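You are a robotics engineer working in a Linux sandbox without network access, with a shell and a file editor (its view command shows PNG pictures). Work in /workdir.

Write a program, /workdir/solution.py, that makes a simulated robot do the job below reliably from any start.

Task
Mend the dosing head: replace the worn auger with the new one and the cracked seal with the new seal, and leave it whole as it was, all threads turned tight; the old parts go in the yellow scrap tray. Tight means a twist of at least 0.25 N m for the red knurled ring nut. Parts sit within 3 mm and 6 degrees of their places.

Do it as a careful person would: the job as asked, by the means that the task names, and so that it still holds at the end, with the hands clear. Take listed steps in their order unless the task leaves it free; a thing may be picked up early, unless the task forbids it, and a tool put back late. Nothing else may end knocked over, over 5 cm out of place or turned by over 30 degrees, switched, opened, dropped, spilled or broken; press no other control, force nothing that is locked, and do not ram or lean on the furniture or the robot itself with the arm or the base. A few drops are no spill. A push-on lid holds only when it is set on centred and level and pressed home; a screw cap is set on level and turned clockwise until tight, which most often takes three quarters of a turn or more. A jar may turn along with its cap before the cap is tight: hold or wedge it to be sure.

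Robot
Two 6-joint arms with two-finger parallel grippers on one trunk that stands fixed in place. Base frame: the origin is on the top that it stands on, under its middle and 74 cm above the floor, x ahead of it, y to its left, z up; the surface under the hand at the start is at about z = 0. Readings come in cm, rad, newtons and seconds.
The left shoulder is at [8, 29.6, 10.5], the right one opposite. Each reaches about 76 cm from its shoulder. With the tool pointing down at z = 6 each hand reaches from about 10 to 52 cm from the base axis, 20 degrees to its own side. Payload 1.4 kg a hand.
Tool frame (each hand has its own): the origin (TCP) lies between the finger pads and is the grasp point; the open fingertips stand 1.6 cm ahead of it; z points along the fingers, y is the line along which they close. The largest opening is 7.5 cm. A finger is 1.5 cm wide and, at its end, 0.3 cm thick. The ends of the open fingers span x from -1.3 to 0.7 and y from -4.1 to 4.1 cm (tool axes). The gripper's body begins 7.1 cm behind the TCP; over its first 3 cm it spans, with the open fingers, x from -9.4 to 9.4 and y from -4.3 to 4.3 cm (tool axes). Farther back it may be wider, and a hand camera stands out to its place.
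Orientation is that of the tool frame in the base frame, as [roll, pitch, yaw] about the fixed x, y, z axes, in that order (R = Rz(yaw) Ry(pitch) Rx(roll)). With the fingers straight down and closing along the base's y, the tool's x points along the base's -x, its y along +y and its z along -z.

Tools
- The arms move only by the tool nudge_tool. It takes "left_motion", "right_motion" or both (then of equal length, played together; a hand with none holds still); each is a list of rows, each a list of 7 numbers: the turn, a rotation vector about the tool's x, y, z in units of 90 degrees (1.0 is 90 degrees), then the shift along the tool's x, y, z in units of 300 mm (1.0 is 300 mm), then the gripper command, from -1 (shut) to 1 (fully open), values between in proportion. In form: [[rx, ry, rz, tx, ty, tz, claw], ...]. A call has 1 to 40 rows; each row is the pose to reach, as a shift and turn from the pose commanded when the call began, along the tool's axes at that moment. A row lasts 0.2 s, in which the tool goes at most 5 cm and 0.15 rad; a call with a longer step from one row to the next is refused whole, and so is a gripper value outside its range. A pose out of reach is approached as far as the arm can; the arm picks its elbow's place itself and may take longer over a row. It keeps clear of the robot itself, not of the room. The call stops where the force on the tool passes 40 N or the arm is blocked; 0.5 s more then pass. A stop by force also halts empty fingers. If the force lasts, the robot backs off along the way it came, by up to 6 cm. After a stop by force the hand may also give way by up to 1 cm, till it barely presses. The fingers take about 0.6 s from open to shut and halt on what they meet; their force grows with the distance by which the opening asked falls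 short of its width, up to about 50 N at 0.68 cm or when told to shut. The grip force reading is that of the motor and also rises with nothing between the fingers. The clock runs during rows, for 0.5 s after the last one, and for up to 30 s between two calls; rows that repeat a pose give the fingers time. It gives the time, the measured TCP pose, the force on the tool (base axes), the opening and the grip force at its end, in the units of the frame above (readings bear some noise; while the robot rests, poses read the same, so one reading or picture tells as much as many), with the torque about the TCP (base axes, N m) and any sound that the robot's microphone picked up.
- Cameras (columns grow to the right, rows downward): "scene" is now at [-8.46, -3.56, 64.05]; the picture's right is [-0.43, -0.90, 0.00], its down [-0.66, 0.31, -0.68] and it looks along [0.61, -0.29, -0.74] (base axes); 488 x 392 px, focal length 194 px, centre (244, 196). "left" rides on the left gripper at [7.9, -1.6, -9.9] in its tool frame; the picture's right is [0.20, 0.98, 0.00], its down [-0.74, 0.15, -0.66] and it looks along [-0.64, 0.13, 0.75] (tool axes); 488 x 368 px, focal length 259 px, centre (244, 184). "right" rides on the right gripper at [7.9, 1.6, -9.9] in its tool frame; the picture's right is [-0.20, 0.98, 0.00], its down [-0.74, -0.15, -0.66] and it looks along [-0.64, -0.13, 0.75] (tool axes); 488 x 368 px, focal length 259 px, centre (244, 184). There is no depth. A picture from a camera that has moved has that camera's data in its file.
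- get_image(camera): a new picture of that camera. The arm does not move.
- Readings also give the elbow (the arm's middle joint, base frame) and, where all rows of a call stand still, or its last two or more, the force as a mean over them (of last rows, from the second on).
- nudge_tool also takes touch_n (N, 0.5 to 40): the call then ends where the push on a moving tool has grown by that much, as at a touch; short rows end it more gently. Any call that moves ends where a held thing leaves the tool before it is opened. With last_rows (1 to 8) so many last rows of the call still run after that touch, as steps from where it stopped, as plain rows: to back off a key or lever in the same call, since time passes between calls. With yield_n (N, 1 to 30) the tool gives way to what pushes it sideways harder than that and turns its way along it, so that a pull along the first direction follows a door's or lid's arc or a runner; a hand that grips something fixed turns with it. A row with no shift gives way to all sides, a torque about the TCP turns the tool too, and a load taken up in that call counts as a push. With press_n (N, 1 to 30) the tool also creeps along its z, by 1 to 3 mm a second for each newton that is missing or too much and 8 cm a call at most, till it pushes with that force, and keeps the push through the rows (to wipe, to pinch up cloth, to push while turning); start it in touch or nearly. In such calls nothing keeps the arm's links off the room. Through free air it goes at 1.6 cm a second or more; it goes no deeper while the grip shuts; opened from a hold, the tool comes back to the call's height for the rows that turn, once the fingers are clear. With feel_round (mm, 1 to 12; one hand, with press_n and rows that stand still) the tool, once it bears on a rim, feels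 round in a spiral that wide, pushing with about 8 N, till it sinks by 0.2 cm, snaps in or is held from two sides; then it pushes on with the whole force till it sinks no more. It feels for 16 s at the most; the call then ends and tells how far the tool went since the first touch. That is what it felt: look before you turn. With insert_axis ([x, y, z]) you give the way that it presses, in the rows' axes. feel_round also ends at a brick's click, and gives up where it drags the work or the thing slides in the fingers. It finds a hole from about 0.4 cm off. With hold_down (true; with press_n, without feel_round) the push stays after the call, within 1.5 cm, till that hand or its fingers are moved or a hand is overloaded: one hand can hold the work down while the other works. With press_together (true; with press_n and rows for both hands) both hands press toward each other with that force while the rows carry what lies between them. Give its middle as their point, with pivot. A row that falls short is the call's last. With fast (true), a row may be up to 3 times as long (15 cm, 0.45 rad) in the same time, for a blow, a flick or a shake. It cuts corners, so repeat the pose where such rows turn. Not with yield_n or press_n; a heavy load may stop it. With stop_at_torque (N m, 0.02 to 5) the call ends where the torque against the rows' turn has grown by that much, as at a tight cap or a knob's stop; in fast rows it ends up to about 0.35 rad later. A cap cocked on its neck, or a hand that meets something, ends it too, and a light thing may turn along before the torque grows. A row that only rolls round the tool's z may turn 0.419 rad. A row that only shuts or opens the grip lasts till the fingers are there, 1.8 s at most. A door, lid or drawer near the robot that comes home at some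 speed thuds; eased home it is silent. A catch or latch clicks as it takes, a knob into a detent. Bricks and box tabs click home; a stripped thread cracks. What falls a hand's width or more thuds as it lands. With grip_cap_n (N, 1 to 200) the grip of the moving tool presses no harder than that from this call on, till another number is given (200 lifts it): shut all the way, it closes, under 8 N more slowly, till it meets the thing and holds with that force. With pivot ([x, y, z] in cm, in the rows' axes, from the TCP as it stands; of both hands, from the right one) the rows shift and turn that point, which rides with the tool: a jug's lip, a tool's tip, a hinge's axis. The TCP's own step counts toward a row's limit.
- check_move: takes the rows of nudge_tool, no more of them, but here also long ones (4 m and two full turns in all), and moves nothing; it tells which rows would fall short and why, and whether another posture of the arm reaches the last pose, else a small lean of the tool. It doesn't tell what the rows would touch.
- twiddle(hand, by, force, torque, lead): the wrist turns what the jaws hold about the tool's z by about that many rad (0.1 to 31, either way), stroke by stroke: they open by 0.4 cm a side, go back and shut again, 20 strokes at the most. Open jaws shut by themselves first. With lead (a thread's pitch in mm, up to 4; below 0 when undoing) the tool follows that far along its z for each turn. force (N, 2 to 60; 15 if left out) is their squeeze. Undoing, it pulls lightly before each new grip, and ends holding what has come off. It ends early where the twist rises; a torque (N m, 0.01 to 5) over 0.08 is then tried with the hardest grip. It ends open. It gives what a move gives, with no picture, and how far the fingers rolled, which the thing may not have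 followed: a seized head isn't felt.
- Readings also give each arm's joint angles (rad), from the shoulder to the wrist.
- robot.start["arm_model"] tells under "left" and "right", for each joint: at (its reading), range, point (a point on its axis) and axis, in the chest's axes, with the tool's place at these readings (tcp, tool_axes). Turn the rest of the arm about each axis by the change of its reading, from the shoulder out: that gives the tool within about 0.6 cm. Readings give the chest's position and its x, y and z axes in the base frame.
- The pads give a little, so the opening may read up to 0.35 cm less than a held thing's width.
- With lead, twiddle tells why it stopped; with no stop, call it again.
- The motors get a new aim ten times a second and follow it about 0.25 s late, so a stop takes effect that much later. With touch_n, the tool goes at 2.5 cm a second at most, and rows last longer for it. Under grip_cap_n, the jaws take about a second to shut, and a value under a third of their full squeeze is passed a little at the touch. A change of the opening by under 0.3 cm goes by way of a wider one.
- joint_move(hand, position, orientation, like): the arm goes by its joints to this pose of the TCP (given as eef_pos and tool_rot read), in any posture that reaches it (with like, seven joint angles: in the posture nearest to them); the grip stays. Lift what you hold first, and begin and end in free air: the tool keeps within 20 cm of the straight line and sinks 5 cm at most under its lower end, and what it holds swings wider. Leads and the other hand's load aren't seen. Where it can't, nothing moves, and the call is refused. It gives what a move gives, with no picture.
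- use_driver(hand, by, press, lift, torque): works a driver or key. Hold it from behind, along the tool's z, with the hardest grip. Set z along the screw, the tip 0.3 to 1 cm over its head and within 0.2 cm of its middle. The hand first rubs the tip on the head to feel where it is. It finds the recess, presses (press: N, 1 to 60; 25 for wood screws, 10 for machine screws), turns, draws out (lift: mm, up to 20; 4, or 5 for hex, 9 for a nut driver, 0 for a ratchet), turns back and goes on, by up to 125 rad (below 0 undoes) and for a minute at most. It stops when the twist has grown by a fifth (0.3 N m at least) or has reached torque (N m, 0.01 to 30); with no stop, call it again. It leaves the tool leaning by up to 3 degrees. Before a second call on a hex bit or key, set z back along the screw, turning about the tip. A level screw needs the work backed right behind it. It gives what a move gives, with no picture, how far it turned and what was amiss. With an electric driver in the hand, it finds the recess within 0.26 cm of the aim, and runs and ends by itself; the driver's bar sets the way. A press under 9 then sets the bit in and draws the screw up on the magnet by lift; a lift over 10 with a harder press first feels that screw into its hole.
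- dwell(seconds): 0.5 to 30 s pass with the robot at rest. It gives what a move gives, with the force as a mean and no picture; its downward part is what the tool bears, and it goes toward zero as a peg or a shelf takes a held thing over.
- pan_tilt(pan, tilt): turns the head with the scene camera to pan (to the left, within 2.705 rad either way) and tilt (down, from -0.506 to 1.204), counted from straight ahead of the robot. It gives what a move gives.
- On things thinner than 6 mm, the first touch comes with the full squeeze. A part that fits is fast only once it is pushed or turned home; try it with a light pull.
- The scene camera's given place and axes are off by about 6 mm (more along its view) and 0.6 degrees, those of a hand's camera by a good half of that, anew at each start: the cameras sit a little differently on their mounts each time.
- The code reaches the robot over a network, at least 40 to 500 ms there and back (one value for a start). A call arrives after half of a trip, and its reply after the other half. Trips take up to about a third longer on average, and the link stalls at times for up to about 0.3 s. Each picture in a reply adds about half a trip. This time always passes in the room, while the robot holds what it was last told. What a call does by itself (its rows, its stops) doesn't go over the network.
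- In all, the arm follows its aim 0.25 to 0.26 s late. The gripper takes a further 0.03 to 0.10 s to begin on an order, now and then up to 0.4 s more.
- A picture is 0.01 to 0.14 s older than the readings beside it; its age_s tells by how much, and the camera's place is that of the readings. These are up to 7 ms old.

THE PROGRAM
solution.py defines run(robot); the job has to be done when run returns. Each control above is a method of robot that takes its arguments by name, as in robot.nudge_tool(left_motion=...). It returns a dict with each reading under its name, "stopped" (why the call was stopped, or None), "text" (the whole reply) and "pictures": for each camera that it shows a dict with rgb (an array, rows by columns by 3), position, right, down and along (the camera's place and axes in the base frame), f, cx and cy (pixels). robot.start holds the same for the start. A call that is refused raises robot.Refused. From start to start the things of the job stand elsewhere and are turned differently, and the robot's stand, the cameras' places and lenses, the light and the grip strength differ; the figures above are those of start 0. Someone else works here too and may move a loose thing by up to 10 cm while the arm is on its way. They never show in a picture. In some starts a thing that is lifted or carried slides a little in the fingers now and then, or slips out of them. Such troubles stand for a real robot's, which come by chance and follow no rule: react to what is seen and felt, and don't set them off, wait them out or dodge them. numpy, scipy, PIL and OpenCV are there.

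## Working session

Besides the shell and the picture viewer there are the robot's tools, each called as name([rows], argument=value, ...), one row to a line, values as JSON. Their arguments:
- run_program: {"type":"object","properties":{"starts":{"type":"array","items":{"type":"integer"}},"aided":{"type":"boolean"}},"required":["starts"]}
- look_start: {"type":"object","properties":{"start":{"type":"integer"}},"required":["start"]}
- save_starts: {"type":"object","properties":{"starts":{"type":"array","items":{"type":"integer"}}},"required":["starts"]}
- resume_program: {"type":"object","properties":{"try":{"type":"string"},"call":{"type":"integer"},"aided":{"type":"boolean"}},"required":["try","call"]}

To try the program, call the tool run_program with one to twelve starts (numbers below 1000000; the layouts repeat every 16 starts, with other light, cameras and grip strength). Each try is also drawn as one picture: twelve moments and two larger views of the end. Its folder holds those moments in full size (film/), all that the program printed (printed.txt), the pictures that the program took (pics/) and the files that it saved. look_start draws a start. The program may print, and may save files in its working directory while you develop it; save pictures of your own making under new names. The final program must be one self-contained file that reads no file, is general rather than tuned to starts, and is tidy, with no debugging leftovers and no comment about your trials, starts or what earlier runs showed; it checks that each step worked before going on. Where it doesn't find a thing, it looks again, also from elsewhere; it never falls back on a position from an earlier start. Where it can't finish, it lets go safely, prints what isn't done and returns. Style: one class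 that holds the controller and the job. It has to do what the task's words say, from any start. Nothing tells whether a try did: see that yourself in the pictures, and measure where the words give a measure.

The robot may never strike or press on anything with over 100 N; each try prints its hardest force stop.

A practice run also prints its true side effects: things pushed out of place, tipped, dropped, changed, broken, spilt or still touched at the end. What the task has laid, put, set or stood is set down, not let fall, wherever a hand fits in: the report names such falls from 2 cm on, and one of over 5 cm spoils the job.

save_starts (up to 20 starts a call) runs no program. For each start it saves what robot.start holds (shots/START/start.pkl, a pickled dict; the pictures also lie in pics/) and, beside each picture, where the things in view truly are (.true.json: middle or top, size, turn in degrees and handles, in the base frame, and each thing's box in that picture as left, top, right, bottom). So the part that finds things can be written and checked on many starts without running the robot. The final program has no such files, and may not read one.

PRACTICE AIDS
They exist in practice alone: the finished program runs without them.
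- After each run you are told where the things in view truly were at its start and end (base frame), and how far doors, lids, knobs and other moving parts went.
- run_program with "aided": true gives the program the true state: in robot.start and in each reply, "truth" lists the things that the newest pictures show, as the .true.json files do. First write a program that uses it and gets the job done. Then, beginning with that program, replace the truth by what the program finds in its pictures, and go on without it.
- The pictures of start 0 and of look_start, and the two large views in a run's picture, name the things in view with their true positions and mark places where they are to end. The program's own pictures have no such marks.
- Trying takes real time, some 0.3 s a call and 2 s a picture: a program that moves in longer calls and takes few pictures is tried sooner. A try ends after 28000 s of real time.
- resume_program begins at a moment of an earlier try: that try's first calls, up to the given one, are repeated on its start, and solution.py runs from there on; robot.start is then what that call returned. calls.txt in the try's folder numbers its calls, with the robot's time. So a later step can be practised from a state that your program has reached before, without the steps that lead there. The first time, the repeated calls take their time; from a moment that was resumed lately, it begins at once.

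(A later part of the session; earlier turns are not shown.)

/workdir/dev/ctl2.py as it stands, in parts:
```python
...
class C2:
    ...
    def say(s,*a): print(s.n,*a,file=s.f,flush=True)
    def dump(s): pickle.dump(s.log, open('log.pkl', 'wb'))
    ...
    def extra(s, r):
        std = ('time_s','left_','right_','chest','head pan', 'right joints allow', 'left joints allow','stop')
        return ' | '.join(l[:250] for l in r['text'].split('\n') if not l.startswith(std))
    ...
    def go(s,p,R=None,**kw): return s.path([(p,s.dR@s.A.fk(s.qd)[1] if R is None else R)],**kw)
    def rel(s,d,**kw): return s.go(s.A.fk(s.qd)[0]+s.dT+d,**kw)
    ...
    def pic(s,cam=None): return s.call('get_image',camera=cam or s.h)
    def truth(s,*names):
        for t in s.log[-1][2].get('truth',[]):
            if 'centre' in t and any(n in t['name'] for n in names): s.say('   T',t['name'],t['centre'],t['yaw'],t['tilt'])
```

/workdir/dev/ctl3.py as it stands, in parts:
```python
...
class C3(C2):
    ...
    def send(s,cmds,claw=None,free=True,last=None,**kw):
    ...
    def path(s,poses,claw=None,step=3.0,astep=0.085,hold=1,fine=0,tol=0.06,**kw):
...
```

```bash
cd /workdir; cut -c1-220 runs/012*/dev.txt
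```

```text
1 [ 34.6 -19.2  17. ] err [0.34 0.24 1.03] [ 0.83 -2.22 -0.38] F [-1.7, -0.1, -3.4] gap 1.82 280.0  
1 === yaw 0 [0, 0]
5 [ 33.6 -20.2  14.2] err [0.05 0.06 0.31] [ 0.01  0.04 -0.08] [ 0.04  0.01 -0.08] [ 0.01 -0.02  0.01] [-0.25 -0.34 -0.  ] F [1.1, 1.2, 0.0] gap 1.79 285.5  
6    T worn auger [33.7, -20.0, 12.4] -44.0 2
8 [ 33.5 -20.4  13.3] err [-0.02 -0.05  0.1 ] [-0.01 -0.02  0.04] [-0.08  0.03 -0.01] F [1.8, 1.3, 0.7] gap 1.79 288.5  
9    T worn auger [33.6, -20.2, 11.5] -44.0 2
10 [ 33.5 -20.4   9.8] err [-0.06  0.04  1.56] [0.16 0.24 0.27] F [-2.4, -0.5, 2.7] gap 1.79 291.6 stopped in row 8 (right hand): the force on the tool changed 
11    T worn auger [33.5, -20.2, 9.5] -43.0 2
12 [ 33.44 -20.36  14.36] err [-0.3  -0.1  -0.49] [-0.25  0.94 -0.04] F [-0.5, 0.2, -3.1] gap 1.82 294.2  
12 === yaw 0 [0.2, 0]
14 [ 33.6 -20.2  14.2] err [-0.16 -0.09 -0.23] [ 0.04  0.04 -0.01] [-0.17  0.3  -0.01] F [-0.9, -1.7, -2.2] gap 1.82 296.6  
15    T worn auger [33.7, -20.1, 12.3] -44.0 1
19 [ 33.7 -20.3  13.4] err [ 0.07 -0.02  0.31] [ 0.06 -0.02  0.05] [0.06 0.02 0.05] [ 0.02  0.03 -0.01] [ 0.49 -0.44  0.24] F [1.3, 0.0, 0.2] gap 1.82 302.1  
20    T worn auger [33.8, -20.1, 11.5] -43.0 2
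21 [ 33.7 -20.3   9.9] err [1.14 0.36 2.48] [ 0.95 -3.13  0.27] F [-0.4, -0.6, 1.1] gap 1.82 305.4 stopped in row 7 (right hand): the force on the tool changed 
22    T worn auger [35.1, -19.8, 10.6] -44.0 5
23 [ 34.84 -19.94  15.38] err [-0.4  -0.16 -0.55] [-0.59  1.49 -0.16] F [0.1, 0.3, -2.3] gap 1.82 307.9  
23 === yaw 0 [0, 0.3]
27 [ 33.6 -20.2  14.2] err [0.12 0.1  0.2 ] [-0.05  0.04  0.06] [-0.16 -0.04 -0.03] [-0.12 -0.06 -0.01] [-0.56  0.04 -0.45] F [1.6, 0.3, 0.9] gap 1.82 312.9  
28    T worn auger [33.6, -20.2, 12.3] -44.0 2
31 [ 33.6 -19.9  13.4] err [-0.01  0.22 -0.12] [ 0.1   0.19 -0.1 ] [-0.01  0.04  0.03] [ 0.47 -0.14  0.14] F [1.7, 1.0, 0.4] gap 1.82 317.2  
32    T worn auger [33.7, -19.7, 11.6] -44.0 2
33 [ 33.6 -19.9   9.9] err [0.96 0.36 2.52] [ 1.35 -2.87 -0.04] F [0.6, 0.2, 1.5] gap 1.82 320.3 stopped in row 7 (right hand): the force on the tool changed 
34    T worn auger [34.7, -19.3, 10.6] -44.0 5
35 [ 34.56 -19.54  15.42] err [-0.43 -0.12 -0.49] [-0.57  1.5   0.07] F [-0.2, -0.7, -3.0] gap 1.82 322.9  
35 === yaw 8 [0, 0]
39 [ 33.6 -20.2  14.2] err [ 0.07 -0.01  0.09] [ 0.04 -0.05 -0.08] [-0.04  0.01 -0.17] [-0.14  0.01  0.  ] [0.02 0.12 0.46] F [0.8, 0.5, 0.3] gap 1.82 328.5  
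40    T worn auger [33.5, -19.9, 12.4] -35.0 2
44 [ 33.7 -20.5  13.3] err [-0.12  0.06 -0.16] [ 0.11 -0.1  -0.17] [ 0.07 -0.04  0.08] [ 0.06 -0.04  0.03] [ 0.41 -0.26  0.22] F [1.2, 1.7, 0.5] gap 1.82 333.9  
45    T worn auger [33.8, -20.3, 11.5] -36.0 2
46 [ 33.7 -20.5   9.8] err [1.37 0.37 2.57] [ 1.14 -3.76  0.06] F [-0.9, -0.4, 1.3] gap 1.82 337.3 stopped in row 8 (right hand): the force on the tool changed 
47    T worn auger [35.3, -20.0, 10.6] -36.0 6
48 [ 35.07 -20.13  15.37] err [-0.45 -0.13 -0.53] [-0.47  1.7   0.19] F [-0.4, -0.2, -1.5] gap 1.82 339.8  
48 === yaw 16 [0, 0]
52 [ 33.6 -20.2  14.2] err [-0.06 -0.06 -0.09] [ 0.05 -0.03  0.04] [0.03 0.   0.07] [ 0.05 -0.02  0.09] [-0.03  0.25  0.05] F [-1.8, -0.1, -2.1] gap 1.82 345.5  
53    T worn auger [33.7, -19.9, 12.5] -28.0 2
56 [ 33.5 -20.5  13.2] err [-0.05 -0.07 -0.05] [ 0.1  -0.04  0.21] [-0.01 -0.01  0.  ] [ 0.2  -0.07  0.28] F [2.2, 0.3, 0.3] gap 1.82 349.9  
57    T worn auger [33.5, -20.3, 11.4] -28.0 2
58 [ 33.5 -20.5   9.7] err [-0.03  0.03  3.01] [ 0.4  -0.21  0.31] F [-1.8, -0.7, 3.1] gap 1.82 352.4 stopped in row 4 (right hand): the force on the tool changed 
59    T worn auger [33.5, -20.2, 10.9] -28.0 2
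60 [ 33.47 -20.47  15.71] err [-0.35 -0.11 -0.42] [-0.26  0.94 -0.08] F [-0.1, 0.3, -2.2] gap 1.82 355.0  
60 === yaw 30 [0, 0]
63 [ 33.6 -20.2  14.2] err [ 0.17 -0.13 -0.04] [ 0.12 -0.04  0.02] [ 0.01  0.05 -0.01] [0.29 0.46 0.38] F [-1.2, 0.0, -2.2] gap 1.82 359.6  
64    T worn auger [33.6, -19.8, 12.4] -14.0 2
66 [ 33.6 -20.6  13.3] err [0.04 0.08 0.37] [ 0.03 -0.01  0.  ] [-0.09 -0.69  0.16] F [1.7, 0.3, 0.0] gap 1.82 362.6  
67    T worn auger [33.6, -20.3, 11.5] -14.0 2
68 [ 33.6 -20.6   9.8] err [-0.05  0.06  2.99] [ 0.24 -0.48  0.4 ] F [-1.5, -1.3, 0.9] gap 1.82 365.2 stopped in row 5 (right hand): the force on the tool changed 
69    T worn auger [33.6, -20.2, 11.0] -14.0 3
70 [ 33.55 -20.54  15.79] err [-0.27 -0.06 -0.48] [-0.14  0.72 -0.13] F [-0.2, 0.1, -2.5] gap 1.82 367.7  
```

```bash
cd /workdir; ls; ls dev runs; cat solution.py; cat dev/kin.py dev/ctl.py dev/ctl2.py dev/ctl3.py
```

```text
dev
pics
runs
shots
solution.py
start0
dev:
__pycache__
ctl.py
ctl2.py
ctl3.py
f1.py
f2.py
kin.py
sheet.py
v0.py
v1.pkl
v1.py
v2.pkl
v2.py
v3.py
v4.py
v5.py
vis.py

runs:
002_start7
003_start7
004_start7
005_start7
006_start7
007_start7
008_start3
008_start7
009_start7
010_start0
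010_start10
010_start13
010_start15
010_start2
010_start5
011_start7
012_start7
import sys; sys.path.insert(0, '/workdir/dev')
from ctl3 import *
def run(robot):
    c = C3(robot,7,claw=-1)
    try:
        H = np.array([33.6, -20.2, 0]); c.dT=np.array([0.05,0.1,0.4]); c.dR=rm(np.radians([0.9,-0.8,0.2]))
        def aug():
            c.pic(); return [t for t in c.log[-1][2]['truth'] if t['name']=='worn auger'][0]
        c.go(H+[1,1,17],ori(19.5,42))
        for yaw,off in [(0,[0,0]),(0,[0.2,0]),(0,[0,0.3]),(8,[0,0]),(16,[0,0]),(30,[0,0])]:
            c.say('=== yaw',yaw,off)
            c.go(H+[0,0,14.2],ori(19.5+yaw,45),fine=3); t=aug(); c.truth('worn')
            d=np.r_[H[:2]+off-np.array(t['centre'][:2]),11.5-t['centre'][2]]
            c.rel(d,fine=3); t=aug(); c.truth('worn')
            c.rel([0,0,-3.5],step=0.4,touch_n=6,free=False); aug(); c.truth('worn')
            c.rel([0,0,3],step=0.7)
    finally:
        c.dump()
import numpy as np, pickle
from scipy.spatial.transform import Rotation as Rot
class Arm:
    def __init__(s, start, h):
        m = start['arm_model'][h]
        s.idx=[0,1,3,4,5,6]
        s.at=np.array(m['at'])[s.idx]; s.rng=np.array(m['range'])[s.idx]
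        c=np.array(start['chest position'])
        s.pt=np.array(m['point'])[s.idx]+c; s.ax=np.array(m['axis'])[s.idx]; s.ax/=np.linalg.norm(s.ax,axis=1)[:,None]
        s.tcp=np.array(m['tcp'])+c; s.R=np.array(m['tool_axes']).T
    def fk(s,q,full=False):
        R=np.eye(3); t=np.zeros(3); P=[];Ax=[]
        for i in range(6):
            P.append(R@s.pt[i]+t); Ax.append(R@s.ax[i])
            Ri=Rot.from_rotvec(s.ax[i]*(q[i]-s.at[i])).as_matrix()
            t=t+R@(s.pt[i]-Ri@s.pt[i]); R=R@Ri
        if full: return R@s.tcp+t,R@s.R,np.array(P),np.array(Ax)
        return R@s.tcp+t,R@s.R
    def ik(s,p,R,q=None,lim=True):
        q=s.at.copy() if q is None else q.copy()
        for it in range(100):
            pp,RR,P,Ax=s.fk(q,True)
            e=np.r_[p-pp,20*Rot.from_matrix(R@RR.T).as_rotvec()]
            if np.linalg.norm(e)<1e-3: break
            J=np.vstack([np.cross(Ax,pp-P).T,20*Ax.T])
            dq=np.linalg.solve(J.T@J+0.5*np.eye(6),J.T@e)
            dq*=min(1,0.3/np.abs(dq).max())
            q=q+dq
            if lim: q=np.clip(q,s.rng[:,0],s.rng[:,1])
        return q,np.linalg.norm(e)
def down(yaw, lean=0.0):
    return Rot.from_euler('z', yaw, degrees=True).as_matrix() @ Rot.from_euler('y', -lean, degrees=True).as_matrix() @ np.diag([-1., 1, -1])
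import pickle, time, numpy as np
from kin import *
np.set_printoptions(precision=2, suppress=True, linewidth=160)
def pose(r, h):
    return np.array(r[h+'_eef_pos'], float), Rot.from_euler('xyz', r[h+'_tool_rot']).as_matrix()
def rv(R): return Rot.from_matrix(R).as_rotvec()
def rm(v): return Rot.from_rotvec(v).as_matrix()
def ori(az, lean, roll=0):
    return down(az, lean) @ Rot.from_euler('z', roll, degrees=True).as_matrix()
class Ctl:
    def __init__(s, robot, state=None):
        s.robot = robot; s.r = robot.start; s.log = []; s.n = 0
        if state:
            s.__dict__.update(pickle.load(open(state, 'rb')))
        else:
            s.arm = {h: Arm(s.r, h) for h in ('left', 'right')}
            s.cmd = {h: pose(s.r, h) for h in ('left', 'right')}
            s.claw = {'left': 1.0, 'right': 1.0}
            s.log.append(('start', {}, s.r, dict(s.cmd)))
    def save(s):
        pickle.dump({k: getattr(s, k) for k in ('arm', 'cmd', 'claw', 'n')}, open(f'state{s.n}.pkl', 'wb'))
        print('saved at call', s.n)
    def dump(s): pickle.dump(s.log, open('log.pkl', 'wb'))
    def call(s, name, **kw):
        r = getattr(s.robot, name)(**kw); s.n += 1
        if 'right_eef_pos' in r: s.r = r
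        s.log.append((name, kw, r, dict(s.cmd)))
        return r
    def q(s, h): return np.array(s.r[h+'_joint angles'])[[0,1,3,4,5,6]]
    def extra(s, r):
        std = ('time_s','left_','right_','chest','head pan', 'right joints allow', 'left joints allow')
        return ' | '.join(l[:200] for l in r['text'].split('\n') if not l.startswith(std+('stop',)))
    def path(s, h, poses, claw=None, step=3.0, astep=0.1, hold=0, quiet=False, **kw):
        if claw is None: claw = s.claw[h]
        s.claw[h] = claw
        p0, R0 = s.cmd[h]; pa, Ra = p0, R0; rows = []; q = s.q(h)
        for p, R in poses:
            p = np.array(p, float); w = rv(Ra.T @ R)
            n = int(max(np.linalg.norm(p-pa)/step, np.linalg.norm(w)/astep, 1) + 0.999)
            for k in range(1, n+1):
                pk, Rk = pa+(p-pa)*k/n, Ra @ rm(w*k/n)
                q, e = s.arm[h].ik(pk, Rk, q)
                if e > 0.05: raise RuntimeError(f'unreachable {pk} {e} {q}')
                rows.append(list(rv(R0.T @ Rk)/(np.pi/2)) + list(R0.T @ (pk-p0)/30) + [claw])
            pa, Ra = p, R
        rows += [rows[-1]]*hold
        s.cmd[h] = (pa, Ra)
        r = s.call('nudge_tool', **{h+'_motion': rows}, **kw)
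        pm, Rm = pose(r, h)
        if not quiet: print(s.n, h, pa, 'err', pm-pa, np.degrees(rv(Rm @ Ra.T)), 'F', r[h+'_wrist_force'], 'gap', r[h+'_finger_gap'], r[h+'_finger_force'], r['stopped'], s.extra(r))
        if r['stopped']: s.cmd[h] = (pm, Rm)
        return r
    def move(s, h, p, R=None, **kw):
        return s.path(h, [(p, s.cmd[h][1] if R is None else R)], **kw)
    def rel(s, h, d, **kw):
        return s.move(h, s.cmd[h][0]+np.array(d, float), **kw)
    def grip(s, h, claw, **kw):
        return s.move(h, s.cmd[h][0], claw=claw, **kw)
    def pic(s, h):
        return s.call('get_image', camera=h)
    def truth(s, *names):
        for t in s.r.get('truth', []):
            if 'centre' in t and any(n in t['name'] for n in names): print('   T', t['name'], t['centre'], t['yaw'], t['tilt'], t['size'])
    def go(s,h,p,R,n=2,**kw):
        p=np.array(p,float)-s.dT; R=s.dR.T@R
        pm,Rm=pose(s.r,h)
        s.move(h,p,R,hold=1,quiet=True,**kw)
        for i in range(n):
            pm,Rm=pose(s.r,h)
            s.move(h,s.cmd[h][0]+p-pm,R@Rm.T@s.cmd[h][1],hold=1,quiet=True)
        pm,Rm=pose(s.r,h); print(s.n,'go',p+s.dT,'err',pm-p,np.degrees(rv(Rm@R.T)),'F',s.r[h+'_wrist_force'],s.r['stopped'],s.extra(s.r))
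    def sync(s,h): s.cmd[h]=pose(s.r,h)
    dT=np.array([0.3,-0.2,0.15]); dR=rm(np.radians([1,-0.55,0]))
import pickle, time, numpy as np
from kin import *
from ctl import pose, rv, rm, ori
np.set_printoptions(precision=2, suppress=True, linewidth=160)
PLAY=np.array([8,14,14,13,12,12])*1e-3
class C2:
    def __init__(s, robot, start=None, h='right'):
        s.robot=robot; s.r=robot.start; s.log=[('start',{},s.r,None)]; s.h=h; s.n=0
        st=pickle.load(open(f'/workdir/shots/{start}/start.pkl','rb')) if start is not None else s.r
        s.A=Arm(st,h); s.claw=1.0; s.f=open('dev.txt','w')
        s.dT=np.zeros(3); s.dR=np.eye(3)
        if 'right_eef_pos' not in s.r: s.call('dwell',seconds=0.5)
        s.read(); s.e=np.zeros(6); s.qd=s.q.copy()
    def say(s,*a): print(s.n,*a,file=s.f,flush=True)
    def dump(s): pickle.dump(s.log, open('log.pkl', 'wb'))
    def read(s):
        s.p,s.R=pose(s.r,s.h)
        s.q,_=s.A.ik(s.p,s.R,np.array(s.r[s.h+'_joint angles'])[[0,1,3,4,5,6]],lim=False)
    def call(s,name,**kw):
        r=getattr(s.robot,name)(**kw); s.n+=1
        if 'right_eef_pos' in r: s.r=r; s.read()
        s.log.append((name,kw,r,None)); return r
    def extra(s, r):
        std = ('time_s','left_','right_','chest','head pan', 'right joints allow', 'left joints allow','stop')
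        return ' | '.join(l[:250] for l in r['text'].split('\n') if not l.startswith(std))
    def send(s,cmds,claw=None,free=True,last=None,**kw):
        if claw is not None: s.claw=claw
        q0=s.q.copy(); p0,R0=s.A.fk(s.q+s.e); rows=[]
        for q in cmds:
            p,R=s.A.fk(q); rows.append(list(rv(R0.T@R)/(np.pi/2))+list(R0.T@(p-p0)/30)+[s.claw])
        r=s.call('nudge_tool',**{s.h+'_motion':rows},**kw)
        s.e=cmds[-1]-s.q
        if r['stopped'] or 'press_n' in kw: s.e=np.zeros(6); s.qd=s.q.copy()
        elif free:
            s.e=np.clip(s.e,-PLAY,PLAY)
            if last is None: last=np.where(np.abs(s.q-q0)>0.003,np.sign(s.q-q0),0)
            s.e=np.where(last!=0,PLAY*last,s.e)
        return r
    def path(s,poses,claw=None,step=3.0,astep=0.085,hold=0,fine=0,**kw):
        pa,Ra=s.p,s.R; q=s.q.copy(); e=s.e.copy(); cmds=[]; run=np.zeros(6)
        for p,R in poses:
            p=np.array(p,float)-s.dT; R=s.dR.T@R; w=rv(Ra.T@R)
            n=int(max(np.linalg.norm(p-pa)/step,np.linalg.norm(w)/astep,1)+0.999)
            for k in range(1,n+1):
                qn,err=s.A.ik(pa+(p-pa)*k/n,Ra@rm(w*k/n),q)
                if err>0.05: raise RuntimeError(f'unreachable {p} {qn}')
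                d=qn-q; e=np.where(np.abs(d)>0.001,PLAY*np.sign(d),e); q=qn; cmds.append(q+e); run=np.where(run*d>0,run+d,d)
            pa,Ra=p,R
        s.qd=q; r=s.send(cmds+[cmds[-1]]*hold,claw,last=np.where(np.abs(run)>0.02,np.sign(run),0),**kw); errs=[s.p-pa]
        for i in range(fine):
            if r['stopped']: break
            d=q-s.q
            if np.linalg.norm(s.p-pa)<0.06 and np.abs(d).max()<0.006: break
            same=np.sign(d)*s.e>0.5*PLAY
            e=np.where(np.abs(d)<0.0015,s.e-d,np.where(same,s.e,0.8*PLAY*np.sign(d)))
            r=s.send([q+e]); errs.append(s.p-pa)
        s.say(pa+s.dT,'err',*errs,np.degrees(rv(s.R@Ra.T)),'F',r[s.h+'_wrist_force'],'gap',r[s.h+'_finger_gap'],r['time_s'],r['stopped'] or '',s.extra(r))
        return r
    def go(s,p,R=None,**kw): return s.path([(p,s.dR@s.A.fk(s.qd)[1] if R is None else R)],**kw)
    def rel(s,d,**kw): return s.go(s.A.fk(s.qd)[0]+s.dT+d,**kw)
    def grip(s,claw,rows=1,**kw):
        r=s.send([s.q+s.e]*rows,claw,**kw); s.say('grip',s.p,r[s.h+'_finger_gap'],r[s.h+'_finger_force'],'F',r[s.h+'_wrist_force'],r['time_s'],r['stopped'] or '',s.extra(r)); return r
    def pic(s,cam=None): return s.call('get_image',camera=cam or s.h)
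    def truth(s,*names):
        for t in s.log[-1][2].get('truth',[]):
            if 'centre' in t and any(n in t['name'] for n in names): s.say('   T',t['name'],t['centre'],t['yaw'],t['tilt'])
from ctl2 import *
import itertools
PLAY=np.array([8,13,16,16,14,12])*1e-3
class C3(C2):
    def __init__(s,robot,start=None,h='right',claw=1.0):
        super().__init__(robot,start,h); s.claw=claw
    def send(s,cmds,claw=None,free=True,last=None,**kw):
        if claw is not None: s.claw=claw
        q0=s.q.copy(); p0,R0=s.A.fk(s.q+s.e); rows=[]
        for q in cmds:
            p,R=s.A.fk(q); rows.append(list(rv(R0.T@R)/(np.pi/2))+list(R0.T@(p-p0)/30)+[s.claw])
        r=s.call('nudge_tool',**{s.h+'_motion':rows},**kw)
        s.e=cmds[-1]-s.q
        if r['stopped'] or 'press_n' in kw: s.e=np.zeros(6); s.qd=s.q.copy()
        elif free:
            if last is None:
                last=np.where(np.abs(s.q-q0)>0.003,np.sign(s.q-q0),0)
            s.e=np.where(last!=0,PLAY*last,np.clip(s.e,-PLAY,PLAY))
        return r
    def path(s,poses,claw=None,step=3.0,astep=0.085,hold=1,fine=0,tol=0.06,**kw):
        pa,Ra=s.p,s.R; q=s.q.copy(); e=s.e.copy(); cmds=[]; run=np.zeros(6)
        for i,(p,R) in enumerate(poses):
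            p=np.array(p,float)-s.dT; R=s.dR.T@R; w=rv(Ra.T@R)
            n=max(np.linalg.norm(p-pa)/step,np.linalg.norm(w)/astep,0.01)
            ks=np.linspace(0,1,int(n+0.999)+1)[1:]
            if i==len(poses)-1 and n>0.5 and step>1:
                m=max(n-0.6,0); ks=np.r_[np.linspace(0,m,int(m+0.999)+1)[1:],n-0.15,n]/n
            for k in ks:
                qn,err=s.A.ik(pa+(p-pa)*k,Ra@rm(w*k),q)
                if err>0.05: raise RuntimeError(f'unreachable {p} {qn}')
                d=qn-q; run=np.where(run*d>0,run+d,d); e=np.where(np.abs(run)>0.002,PLAY*np.sign(run),e); q=qn; cmds.append(q+e)
            pa,Ra=p,R
        s.qd=q; r=s.send(cmds+[cmds[-1]]*hold,claw,last=np.where(np.abs(run)>0.02,np.sign(run),0),**kw); errs=[s.p-pa]
        for i in range(fine):
            if r['stopped']: break
            if np.linalg.norm(s.p-pa)<tol and np.linalg.norm(rv(s.R@Ra.T))<0.015: break
            r=s.trim(pa,Ra); errs.append(s.p-pa)
        s.say(pa+s.dT,'err',*errs,np.degrees(rv(s.R@Ra.T)),'F',r[s.h+'_wrist_force'],'gap',r[s.h+'_finger_gap'],r['time_s'],(r['stopped'] or '')[:60],s.extra(r))
        return r
    def trim(s,p,R):
        pp,RR,P,Ax=s.A.fk(s.q,True); W=5.0
        J=np.vstack([np.cross(Ax,pp-P).T,W*Ax.T]); err=np.r_[p-s.p,W*rv(R@s.R.T)]; best=None
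        for m in itertools.product([False,True],repeat=6):
            m=np.array(m); d=np.zeros(6)
            if m.any(): d[m]=np.linalg.solve(J[:,m].T@J[:,m]+2*np.eye(m.sum()),J[:,m].T@err)
            slack=np.where(m,PLAY-np.sign(d)*s.e,0)
            cost=((J@d-err)**2).sum()+(((0.15*slack+0.001*m)*np.linalg.norm(J,axis=0))**2).sum()
            if best is None or cost<best[0]: best=(cost,d,slack)
        _,d,slack=best
        u=s.q+s.e+d+np.sign(d)*slack*0.85
        return s.send([u,u])
```

```bash
cd /workdir; cat dev/vis.py dev/v2.py dev/v5.py dev/sheet.py
```

```text
from ctl import *
import cv2
from scipy.ndimage import map_coordinates
from scipy.optimize import least_squares
def load(run, cam='right'):
    import glob
    log=pickle.load(open(glob.glob(f'/workdir/runs/{run}*/log.pkl')[0],'rb')); out=[]; last=None
    for i,(n,kw,r,cmd) in enumerate(log):
        if 'right_eef_pos' in r: last=r
        if cam in r.get('pictures',{}): out.append(dict(r=last,pic=r['pictures'][cam],truth=r.get('truth'),i=i,cmd=cmd))
    return out
def campose(p): return np.array(p['position'],float), np.array([p['right'],p['down'],p['along']]).T
def proj(P,c,R,p):
    X=(P-c)@R
    return np.stack([p['cx']+p['f']*X[...,0]/X[...,2], p['cy']+p['f']*X[...,1]/X[...,2]],-1)
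def box(a,b,z0,z1): return np.array([[sx*a,sy*b,z] for sx in(-1,1) for sy in(-1,1) for z in(z0,z1)])
def lathe(prof,n=48):
    a=np.arange(n)*2*np.pi/n
    return np.vstack([np.c_[r*np.cos(a),r*np.sin(a),np.full(n,z)] for r,z in prof])
def outline(uv,step=3.0):
    h=cv2.convexHull(uv.astype(np.float32),returnPoints=False)[:,0]
    a,b=h,np.roll(h,-1); L=np.linalg.norm(uv[b]-uv[a],axis=1); S=np.r_[0,np.cumsum(L)]
    s=np.arange(step/2,S[-1],step); k=np.searchsorted(S,s,side='right')-1; t=(s-S[k])/L[k]
    d=(uv[b]-uv[a])[k]/L[k][:,None]; n=np.c_[d[:,1],-d[:,0]]
    pt=uv[a[k]]*(1-t[:,None])+uv[b[k]]*t[:,None]
    n*=np.sign(((pt-uv[h].mean(0))*n).sum(1))[:,None]
    return a[k],b[k],t,n
def sample(im,xy):
    return cv2.remap(im,(xy[...,0]-0.5).astype(np.float32),(xy[...,1]-0.5).astype(np.float32),cv2.INTER_LINEAR,borderMode=cv2.BORDER_CONSTANT,borderValue=0)
def classes(rgb):
    f=cv2.GaussianBlur(rgb.astype(np.float32),(0,0),0.7)+6
    r=np.log(f[...,0]/f[...,1]); b=np.log(f[...,2]/f[...,1])
    return dict(blue=(b>0.08)&(r<-0.2), red=(r>0.7), green=(r<-0.15)&(b<-0.08))
def edges(rgb,inside,outside,pt,n,w):
    s=np.arange(-w-4,w+4.01,0.5); xy=pt[:,None]+n[:,None]*s[None,:,None]
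    I=sample(inside.astype(np.float32),xy); O=sample(outside.astype(np.float32),xy); C=sample(rgb.astype(np.float32),xy)
    m=len(s); ks=np.arange(8,m-8)
    sc=np.stack([I[:,k-7:k-2].mean(1)*O[:,k+3:k+8].mean(1)-0.3*np.abs(I[:,k]-0.5)*0.5-0.01*abs(s[k]) for k in ks],1)
    k=ks[sc.argmax(1)]; ok=sc.max(1)>0.55; idx=np.arange(len(pt))
    W=np.stack([C[idx,k+j] for j in range(-6,7)],1)
    ci,co=W[:,:2].mean(1),W[:,-2:].mean(1); d=ci-co
    a=((W-co[:,None])*d[:,None]).sum(2)/((d*d).sum(1)[:,None]+1e-6)
    off=s[k]+(np.clip(a[:,2:-2],-0.2,1.2).sum(1)-4.5)*0.5
    return pt+n*off[:,None], ok
def show(rgb,pts,sc=3):
    im=cv2.resize(rgb[...,::-1].copy(),None,fx=sc,fy=sc,interpolation=cv2.INTER_CUBIC)
    for P,col in pts:
        for u,v in P:
            if abs(u)<2000 and abs(v)<2000: cv2.circle(im,(int(u*sc),int(v*sc)),1,col,-1)
    return im[::-1,::-1].copy()
def chroma(rgb):
    f=cv2.GaussianBlur(rgb.astype(np.float32),(0,0),0.7)+6
    r,b=np.log(f[...,0]/f[...,1]), np.log(f[...,2]/f[...,1])
    g=(r<-0.08)&(b<-0.05)&(r+b<-0.25)
    return r-np.median(r[g]), b-np.median(b[g])
def classes(rgb):
    r,b=chroma(rgb)
    return dict(blue=(b>0.25)&(b-r>0.3), red=(r>0.8)&(b>-0.5), green=(np.abs(r)<0.1)&(np.abs(b)<0.16))
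from vis import *
import sys
RH=rm([0,0,-np.pi/4])
def fitview(pic,H,d0):
    parts=[(box(7.49,5.95,0,0.79)@RH.T+H,'blue','green'),(lathe([(2.8,7.3),(2.8,7.8)])+H,'red',None)]
    cl=classes(pic['rgb']); c0,R0=campose(pic); d=d0.copy()
    for w in [24,16,9,5,3,3]:
        c,R=c0+d[:3],rm(d[3:])@R0; X=[];N=[];E=[]
        for P,ci,co in parts:
            if ((P-c)@R)[:,2].min()<1: continue
            uv=proj(P,c,R,pic); a,b,t,n=outline(uv); x=P[a]*(1-t[:,None])+P[b]*t[:,None]
            out=cl[co] if co else ~cl[ci]&(pic['rgb'].max(2)>60)
            e,ok=edges(pic['rgb'],cl[ci],out,proj(x,c,R,pic),n,w)
            if co is None: ok&=x[:,2]>7.75
            X.append(x[ok]);N.append(n[ok]);E.append(e[ok])
        X,N,E=map(np.vstack,(X,N,E))
        f=lambda d: np.r_[((proj(X,c0+d[:3],rm(d[3:])@R0,pic)-E)*N).sum(1),(d-d0)[:3]*0.5,(d-d0)[3:]*10]
        s=least_squares(f,d,loss='cauchy',f_scale=max(0.5,w/6),max_nfev=15); d=s.x
    return d,len(X),np.median(np.abs(s.fun)),s.jac.T@s.jac
if __name__=='__main__':
  res={}
  for st in (0,2,5,10,13,15):
    V=load(f'010_start{st}'); H=np.array([40.7,-27.2,0] if st==0 else [33.6,-20.2,0]); d=np.zeros(6); out=[]
    for v in V[1:19]:
        dd,n,m,I=fitview(v['pic'],H,d)
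        if n>90 and m<0.3: d=dd
        out.append((v['r'],campose(v['pic']),dd,n,m,I))
    res[st]=out
    print(st); 
    for o in out[::3]: print('  ',o[2][:3],np.degrees(o[2][3:]),o[3],round(o[4],2))
  pickle.dump(res,open('v2.pkl','wb'))
from vis import *
res=pickle.load(open('v2.pkl','rb'))
exec(open('v4.py').read().split('def fit(')[0].split("'rb'))\n")[1])
def data(st):
    A=Arm(pickle.load(open(f'../shots/{st}/start.pkl','rb')),'right'); D=[]
    out=pickle.load(open(f'../runs/010_start{st}/out.pkl','rb'))[1::2]
    for (r,(c0,R0),d,n,m,I),o in zip(res[st],out):
        if n<90 or m>0.3: continue
        p,R=pose(r,'right'); q,_=A.ik(p,R,np.array(r['right_joint angles'])[A.idx],lim=False)
        W=np.linalg.inv(np.linalg.cholesky(np.linalg.inv(I)*0.3**2*6+np.diag([0.03**2]*3+[0.001**2]*3)))
        D.append((q,R.T@(c0-p),R.T@R0,c0+d[:3],rm(d[3:])@R0,W,grav(A,q),o[3]))
    return A,D
def fit(A,D,mode):
    def feats(q,g,s):
        F=[np.ones(6)*0.03]
        if 'g' in mode: F.append(g*0.01)
        if 'd' in mode: F.append(s*0.005)
        if 't' in mode: F.append(np.tanh(g/0.05)*0.005)
        if 's' in mode: F.append((q-D[0][0])*0.02)
        if 'h' in mode: F+= [np.sin(q)*0.01,np.cos(q)*0.01,np.sin(2*q)*0.005,np.cos(2*q)*0.005]
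        return np.array(F)
    k=len(feats(*[D[0][i] for i in (0,6,7)]))
    def err(z):
        out=[]
        for q,cm,Rm,c,Rc,W,g,s in D:
            p,R=A.fk(q+(feats(q,g,s)*z[12:].reshape(k,6)).sum(0))
            cc=p+R@(cm+z[:3]*0.3); RR=R@rm(z[3:6]*0.007)@Rm
            if 'b' in mode: Q=rm(z[9:12]*0.01); cc=Q@(cc-[6,-30,0])+[6,-30,0]+z[6:9]*0.3; RR=Q@RR
            out.append(np.r_[cc-c,rv(RR@Rc.T)])
        return np.array(out)
    s=least_squares(lambda z: np.r_[np.concatenate([d[5]@e for e,d in zip(err(z),D)]),z],np.zeros(12+6*k)); E=err(s.x)
    T=np.array([e[:3]+np.cross(e[3:],A.fk(d[0])[0]-d[3]) for e,d in zip(E,D)])
    return s.cost,T.std(0),np.degrees(E[:,3:].std(0)),s.x
DD={st:data(st) for st in (2,5,13)}
for mode in ('gd','gt','gdt','gdtb','gdth'):
    for st,(A,D) in DD.items():
        c,t,r,z=fit(A,D,mode); print(st,mode,round(c),t,r,*(z[18:36].reshape(-1,6)).round(1))
import sys, glob, cv2, numpy as np
# sheet.py rundir cam cols scale [first last] [rot]
d, cam, cols, sc = sys.argv[1], sys.argv[2], int(sys.argv[3]), float(sys.argv[4])
fs = sorted(glob.glob(f'/workdir/runs/{d}*/pics/*_{cam}.png'))
if len(sys.argv) > 5: fs = eval('fs['+sys.argv[5]+']') if ':' in sys.argv[5] else [fs[int(i)] for i in sys.argv[5].split(',')]
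ims = []
for f in fs:
    im = cv2.imread(f)
    if cam != 'scene': im = im[::-1, ::-1]
    im = cv2.resize(im, None, fx=sc, fy=sc, interpolation=cv2.INTER_CUBIC if sc > 1 else cv2.INTER_AREA)
    cv2.putText(im, f.split('/')[-1][:3], (4, 16), 0, 0.55, (0, 255, 255), 1); ims.append(im)
while len(ims) % cols: ims.append(ims[0]*0)
cv2.imwrite('/workdir/pics/z.png', np.vstack([np.hstack(ims[i:i+cols]) for i in range(0, len(ims), cols)]))
```

View /workdir/start0/pics/000_scene.png

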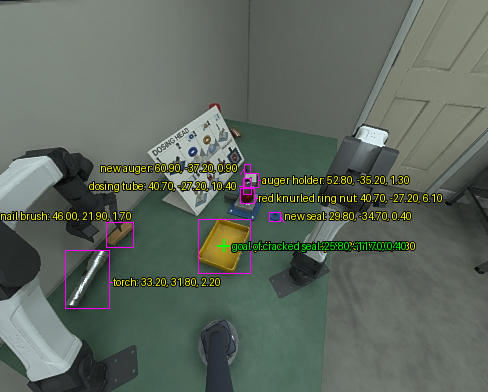

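```bash
cd /workdir; ls runs/009_start7/pics runs/010_start5/pics runs/012_start7/pics runs/007_start7/pics| head -150; cat shots/7/pics/*scene*.true.json | head -120; python3 dev/sheet.py 009 right 3 1
```

```text
runs/007_start7/pics:
042_right.json
042_right.png
052_right.json
052_right.png
054_right.json
054_right.png
056_right.json
056_right.png
060_right.json
060_right.png
062_right.json
062_right.png
065_right.json
065_right.png
067_right.json
067_right.png
069_right.json
069_right.png
071_right.json
071_right.png

runs/009_start7/pics:
079_right.json
079_right.png
081_right.json
081_right.png
085_right.json
085_right.png
089_right.json
089_right.png

runs/010_start5/pics:
000_left.json
000_left.png
000_right.json
000_right.png
000_scene.json
000_scene.png
004_right.json
004_right.png
008_right.json
008_right.png
011_right.json
011_right.png
015_right.json
015_right.png
018_right.json
018_right.png
022_right.json
022_right.png
026_right.json
026_right.png
029_right.json
029_right.png
033_right.json
033_right.png
036_right.json
036_right.png
040_right.json
040_right.png
044_right.json
044_right.png
047_right.json
047_right.png
051_right.json
051_right.png
055_right.json
055_right.png
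058_right.json
058_right.png
062_right.json
062_right.png
066_right.json
066_right.png
069_right.json
069_right.png
081_right.json
081_right.png
084_right.json
084_right.png
086_right.json
086_right.png
088_right.json
088_right.png

runs/012_start7/pics:
097_right.json
097_right.png
100_right.json
100_right.png
102_right.json
102_right.png
107_right.json
107_right.png
112_right.json
112_right.png
114_right.json
114_right.png
121_right.json
121_right.png
125_right.json
125_right.png
127_right.json
127_right.png
134_right.json
134_right.png
139_right.json
139_right.png
141_right.json
141_right.png
148_right.json
148_right.png
152_right.json
152_right.png
154_right.json
154_right.png
159_right.json
159_right.png
162_right.json
162_right.png
165_right.json
165_right.png
{"time_s": 0.0, "things": [{"name": "new seal", "centre": [44.6, -15.1, 0.4], "size": [4.1, 4.1, 0.8], "yaw": 55.0, "tilt": 0, "foot_top_z": [0.0, 0.8], "box": [242, 163, 253, 172]}, {"name": "dosing tube", "centre": [33.6, -20.2, 10.4], "size": [4.1, 4.1, 7.2], "yaw": -45.0, "tilt": 0, "foot_top_z": [6.8, 14.0], "box": [266, 159, 277, 178]}, {"name": "new auger", "centre": [39.9, -42.6, 1.0], "size": [1.9, 1.9, 7.6], "yaw": 118.0, "tilt": 90, "foot_top_z": [0.0, 1.9], "box": [312, 157, 329, 170]}, {"name": "red knurled ring nut", "centre": [33.6, -20.2, 6.1], "size": [5.7, 5.7, 3.4], "yaw": -45.0, "tilt": 0, "foot_top_z": [4.4, 7.8], "box": [261, 169, 279, 188]}, {"name": "yellow scrap tray", "top": [18.7, -4.6, 0.4], "size": [15.8, 11.8], "yaw": -45.0}, {"name": "nail brush", "centre": [38.9, 29.0, 1.7], "size": [9.5, 3.6, 3.4], "yaw": -53.0, "tilt": 0, "foot_top_z": [0.0, 3.4], "box": [109, 187, 139, 212]}, {"name": "auger holder", "centre": [49.5, -28.3, 1.3], "size": [7.2, 6.8, 2.6], "yaw": -45.0, "tilt":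 0, "foot_top_z": [0.0, 2.6], "box": [265, 143, 288, 162]}, {"name": "torch", "centre": [26.2, 38.9, 2.2], "size": [16.7, 4.4, 4.4], "yaw": -31.0, "tilt": 0, "foot_top_z": [0.0, 4.4], "handles": [[24.1, 40.0, 1.8]], "box": [82, 214, 111, 249]}, {"name": "leaflet", "centre": [54.9, -2.8, 13.3], "size": [42.0, 19.3, 26.5], "yaw": -44.0, "tilt": 0, "foot_top_z": [0.0, 26.5], "box": [135, 59, 258, 202]}, {"name": "yellow scrap tray", "centre": [18.7, -4.6, 1.8], "size": [17.0, 13.0, 3.5], "yaw": -45.0, "tilt": 0, "foot_top_z": [0.0, 3.5], "box": [200, 202, 265, 268]}]}
```

View /workdir/pics/z.png

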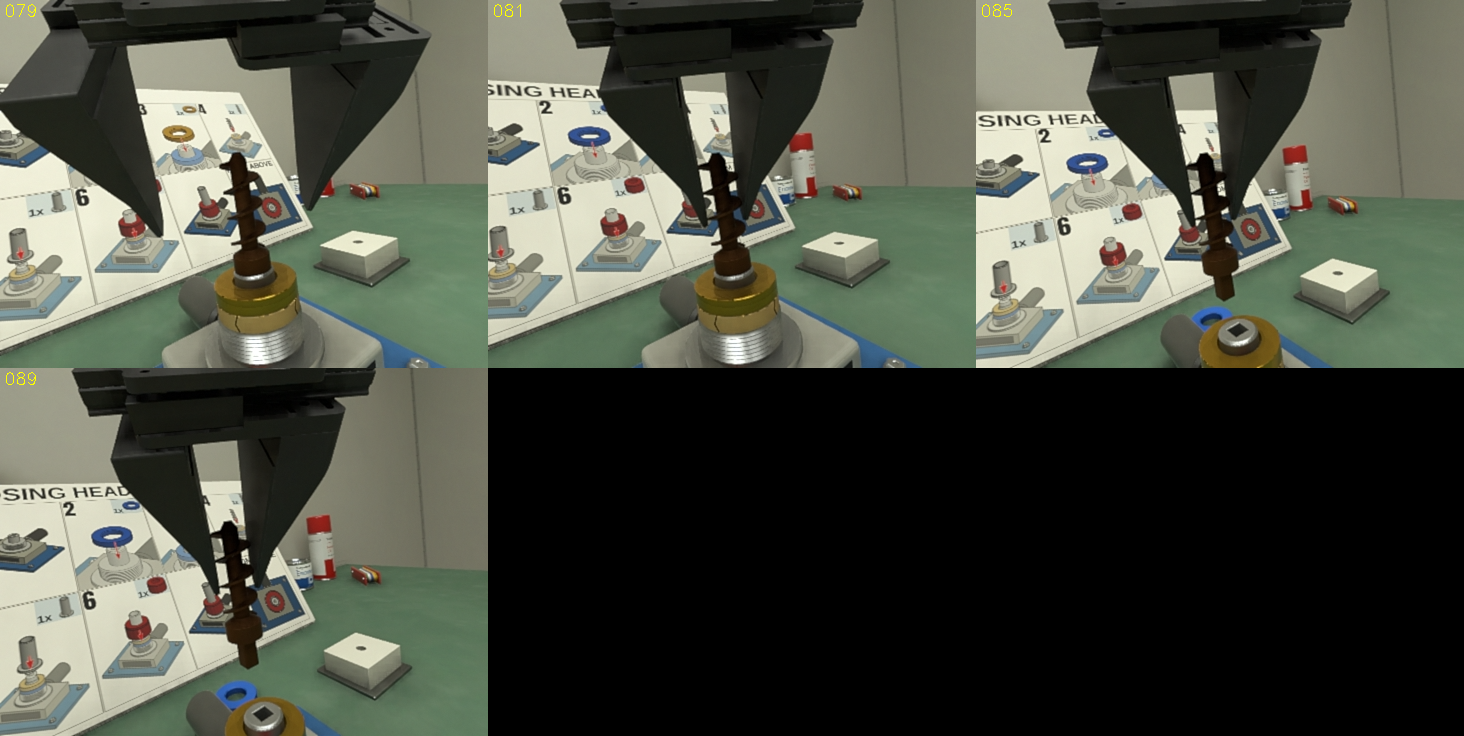

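```bash
cd /workdir; cat > solution.py <<'E'
import sys; sys.path.insert(0, '/workdir/dev')
from ctl3 import *
def run(robot):
    c = C3(robot,7,claw=-1)
    try:
        H = np.array([33.6, -20.2, 0]); c.dT=np.array([0.05,0.1,0.4]); c.dR=rm(np.radians([0.9,-0.8,0.2]))
        def aug():
            c.pic(); return [t for t in c.log[-1][2]['truth'] if t['name']=='worn auger'][0]
        c.go(H+[1,1,17],ori(19.5,42))
        for yaw,off in [(0,[0.2,0]),(0,[-0.2,0]),(0,[0,0.2]),(0,[0,-0.25]),(7,[0,0]),(14,[0,0])]:
            c.say('=== yaw',yaw,off)
            c.go(H+[0,0,14.2],ori(19.5+yaw,45),fine=3); t=aug(); c.truth('worn')
            d=np.r_[H[:2]+off-np.array(t['centre'][:2]),11.3-t['centre'][2]]
            c.rel(d,fine=3); t=aug(); c.truth('worn')
            ax=c.A.fk(c.q+c.e)[1].T@[0,0,-1]
            r=c.send([c.q+c.e]*2,press_n=4,feel_round=3,insert_axis=list(ax),free=False)
            c.say(c.p,r['right_wrist_force'],r['time_s'],r['stopped'],c.extra(r)); aug(); c.truth('worn')
            c.rel([0,0,3],step=0.7)
    finally:
        c.dump()
E
```

```text
(no output)
```

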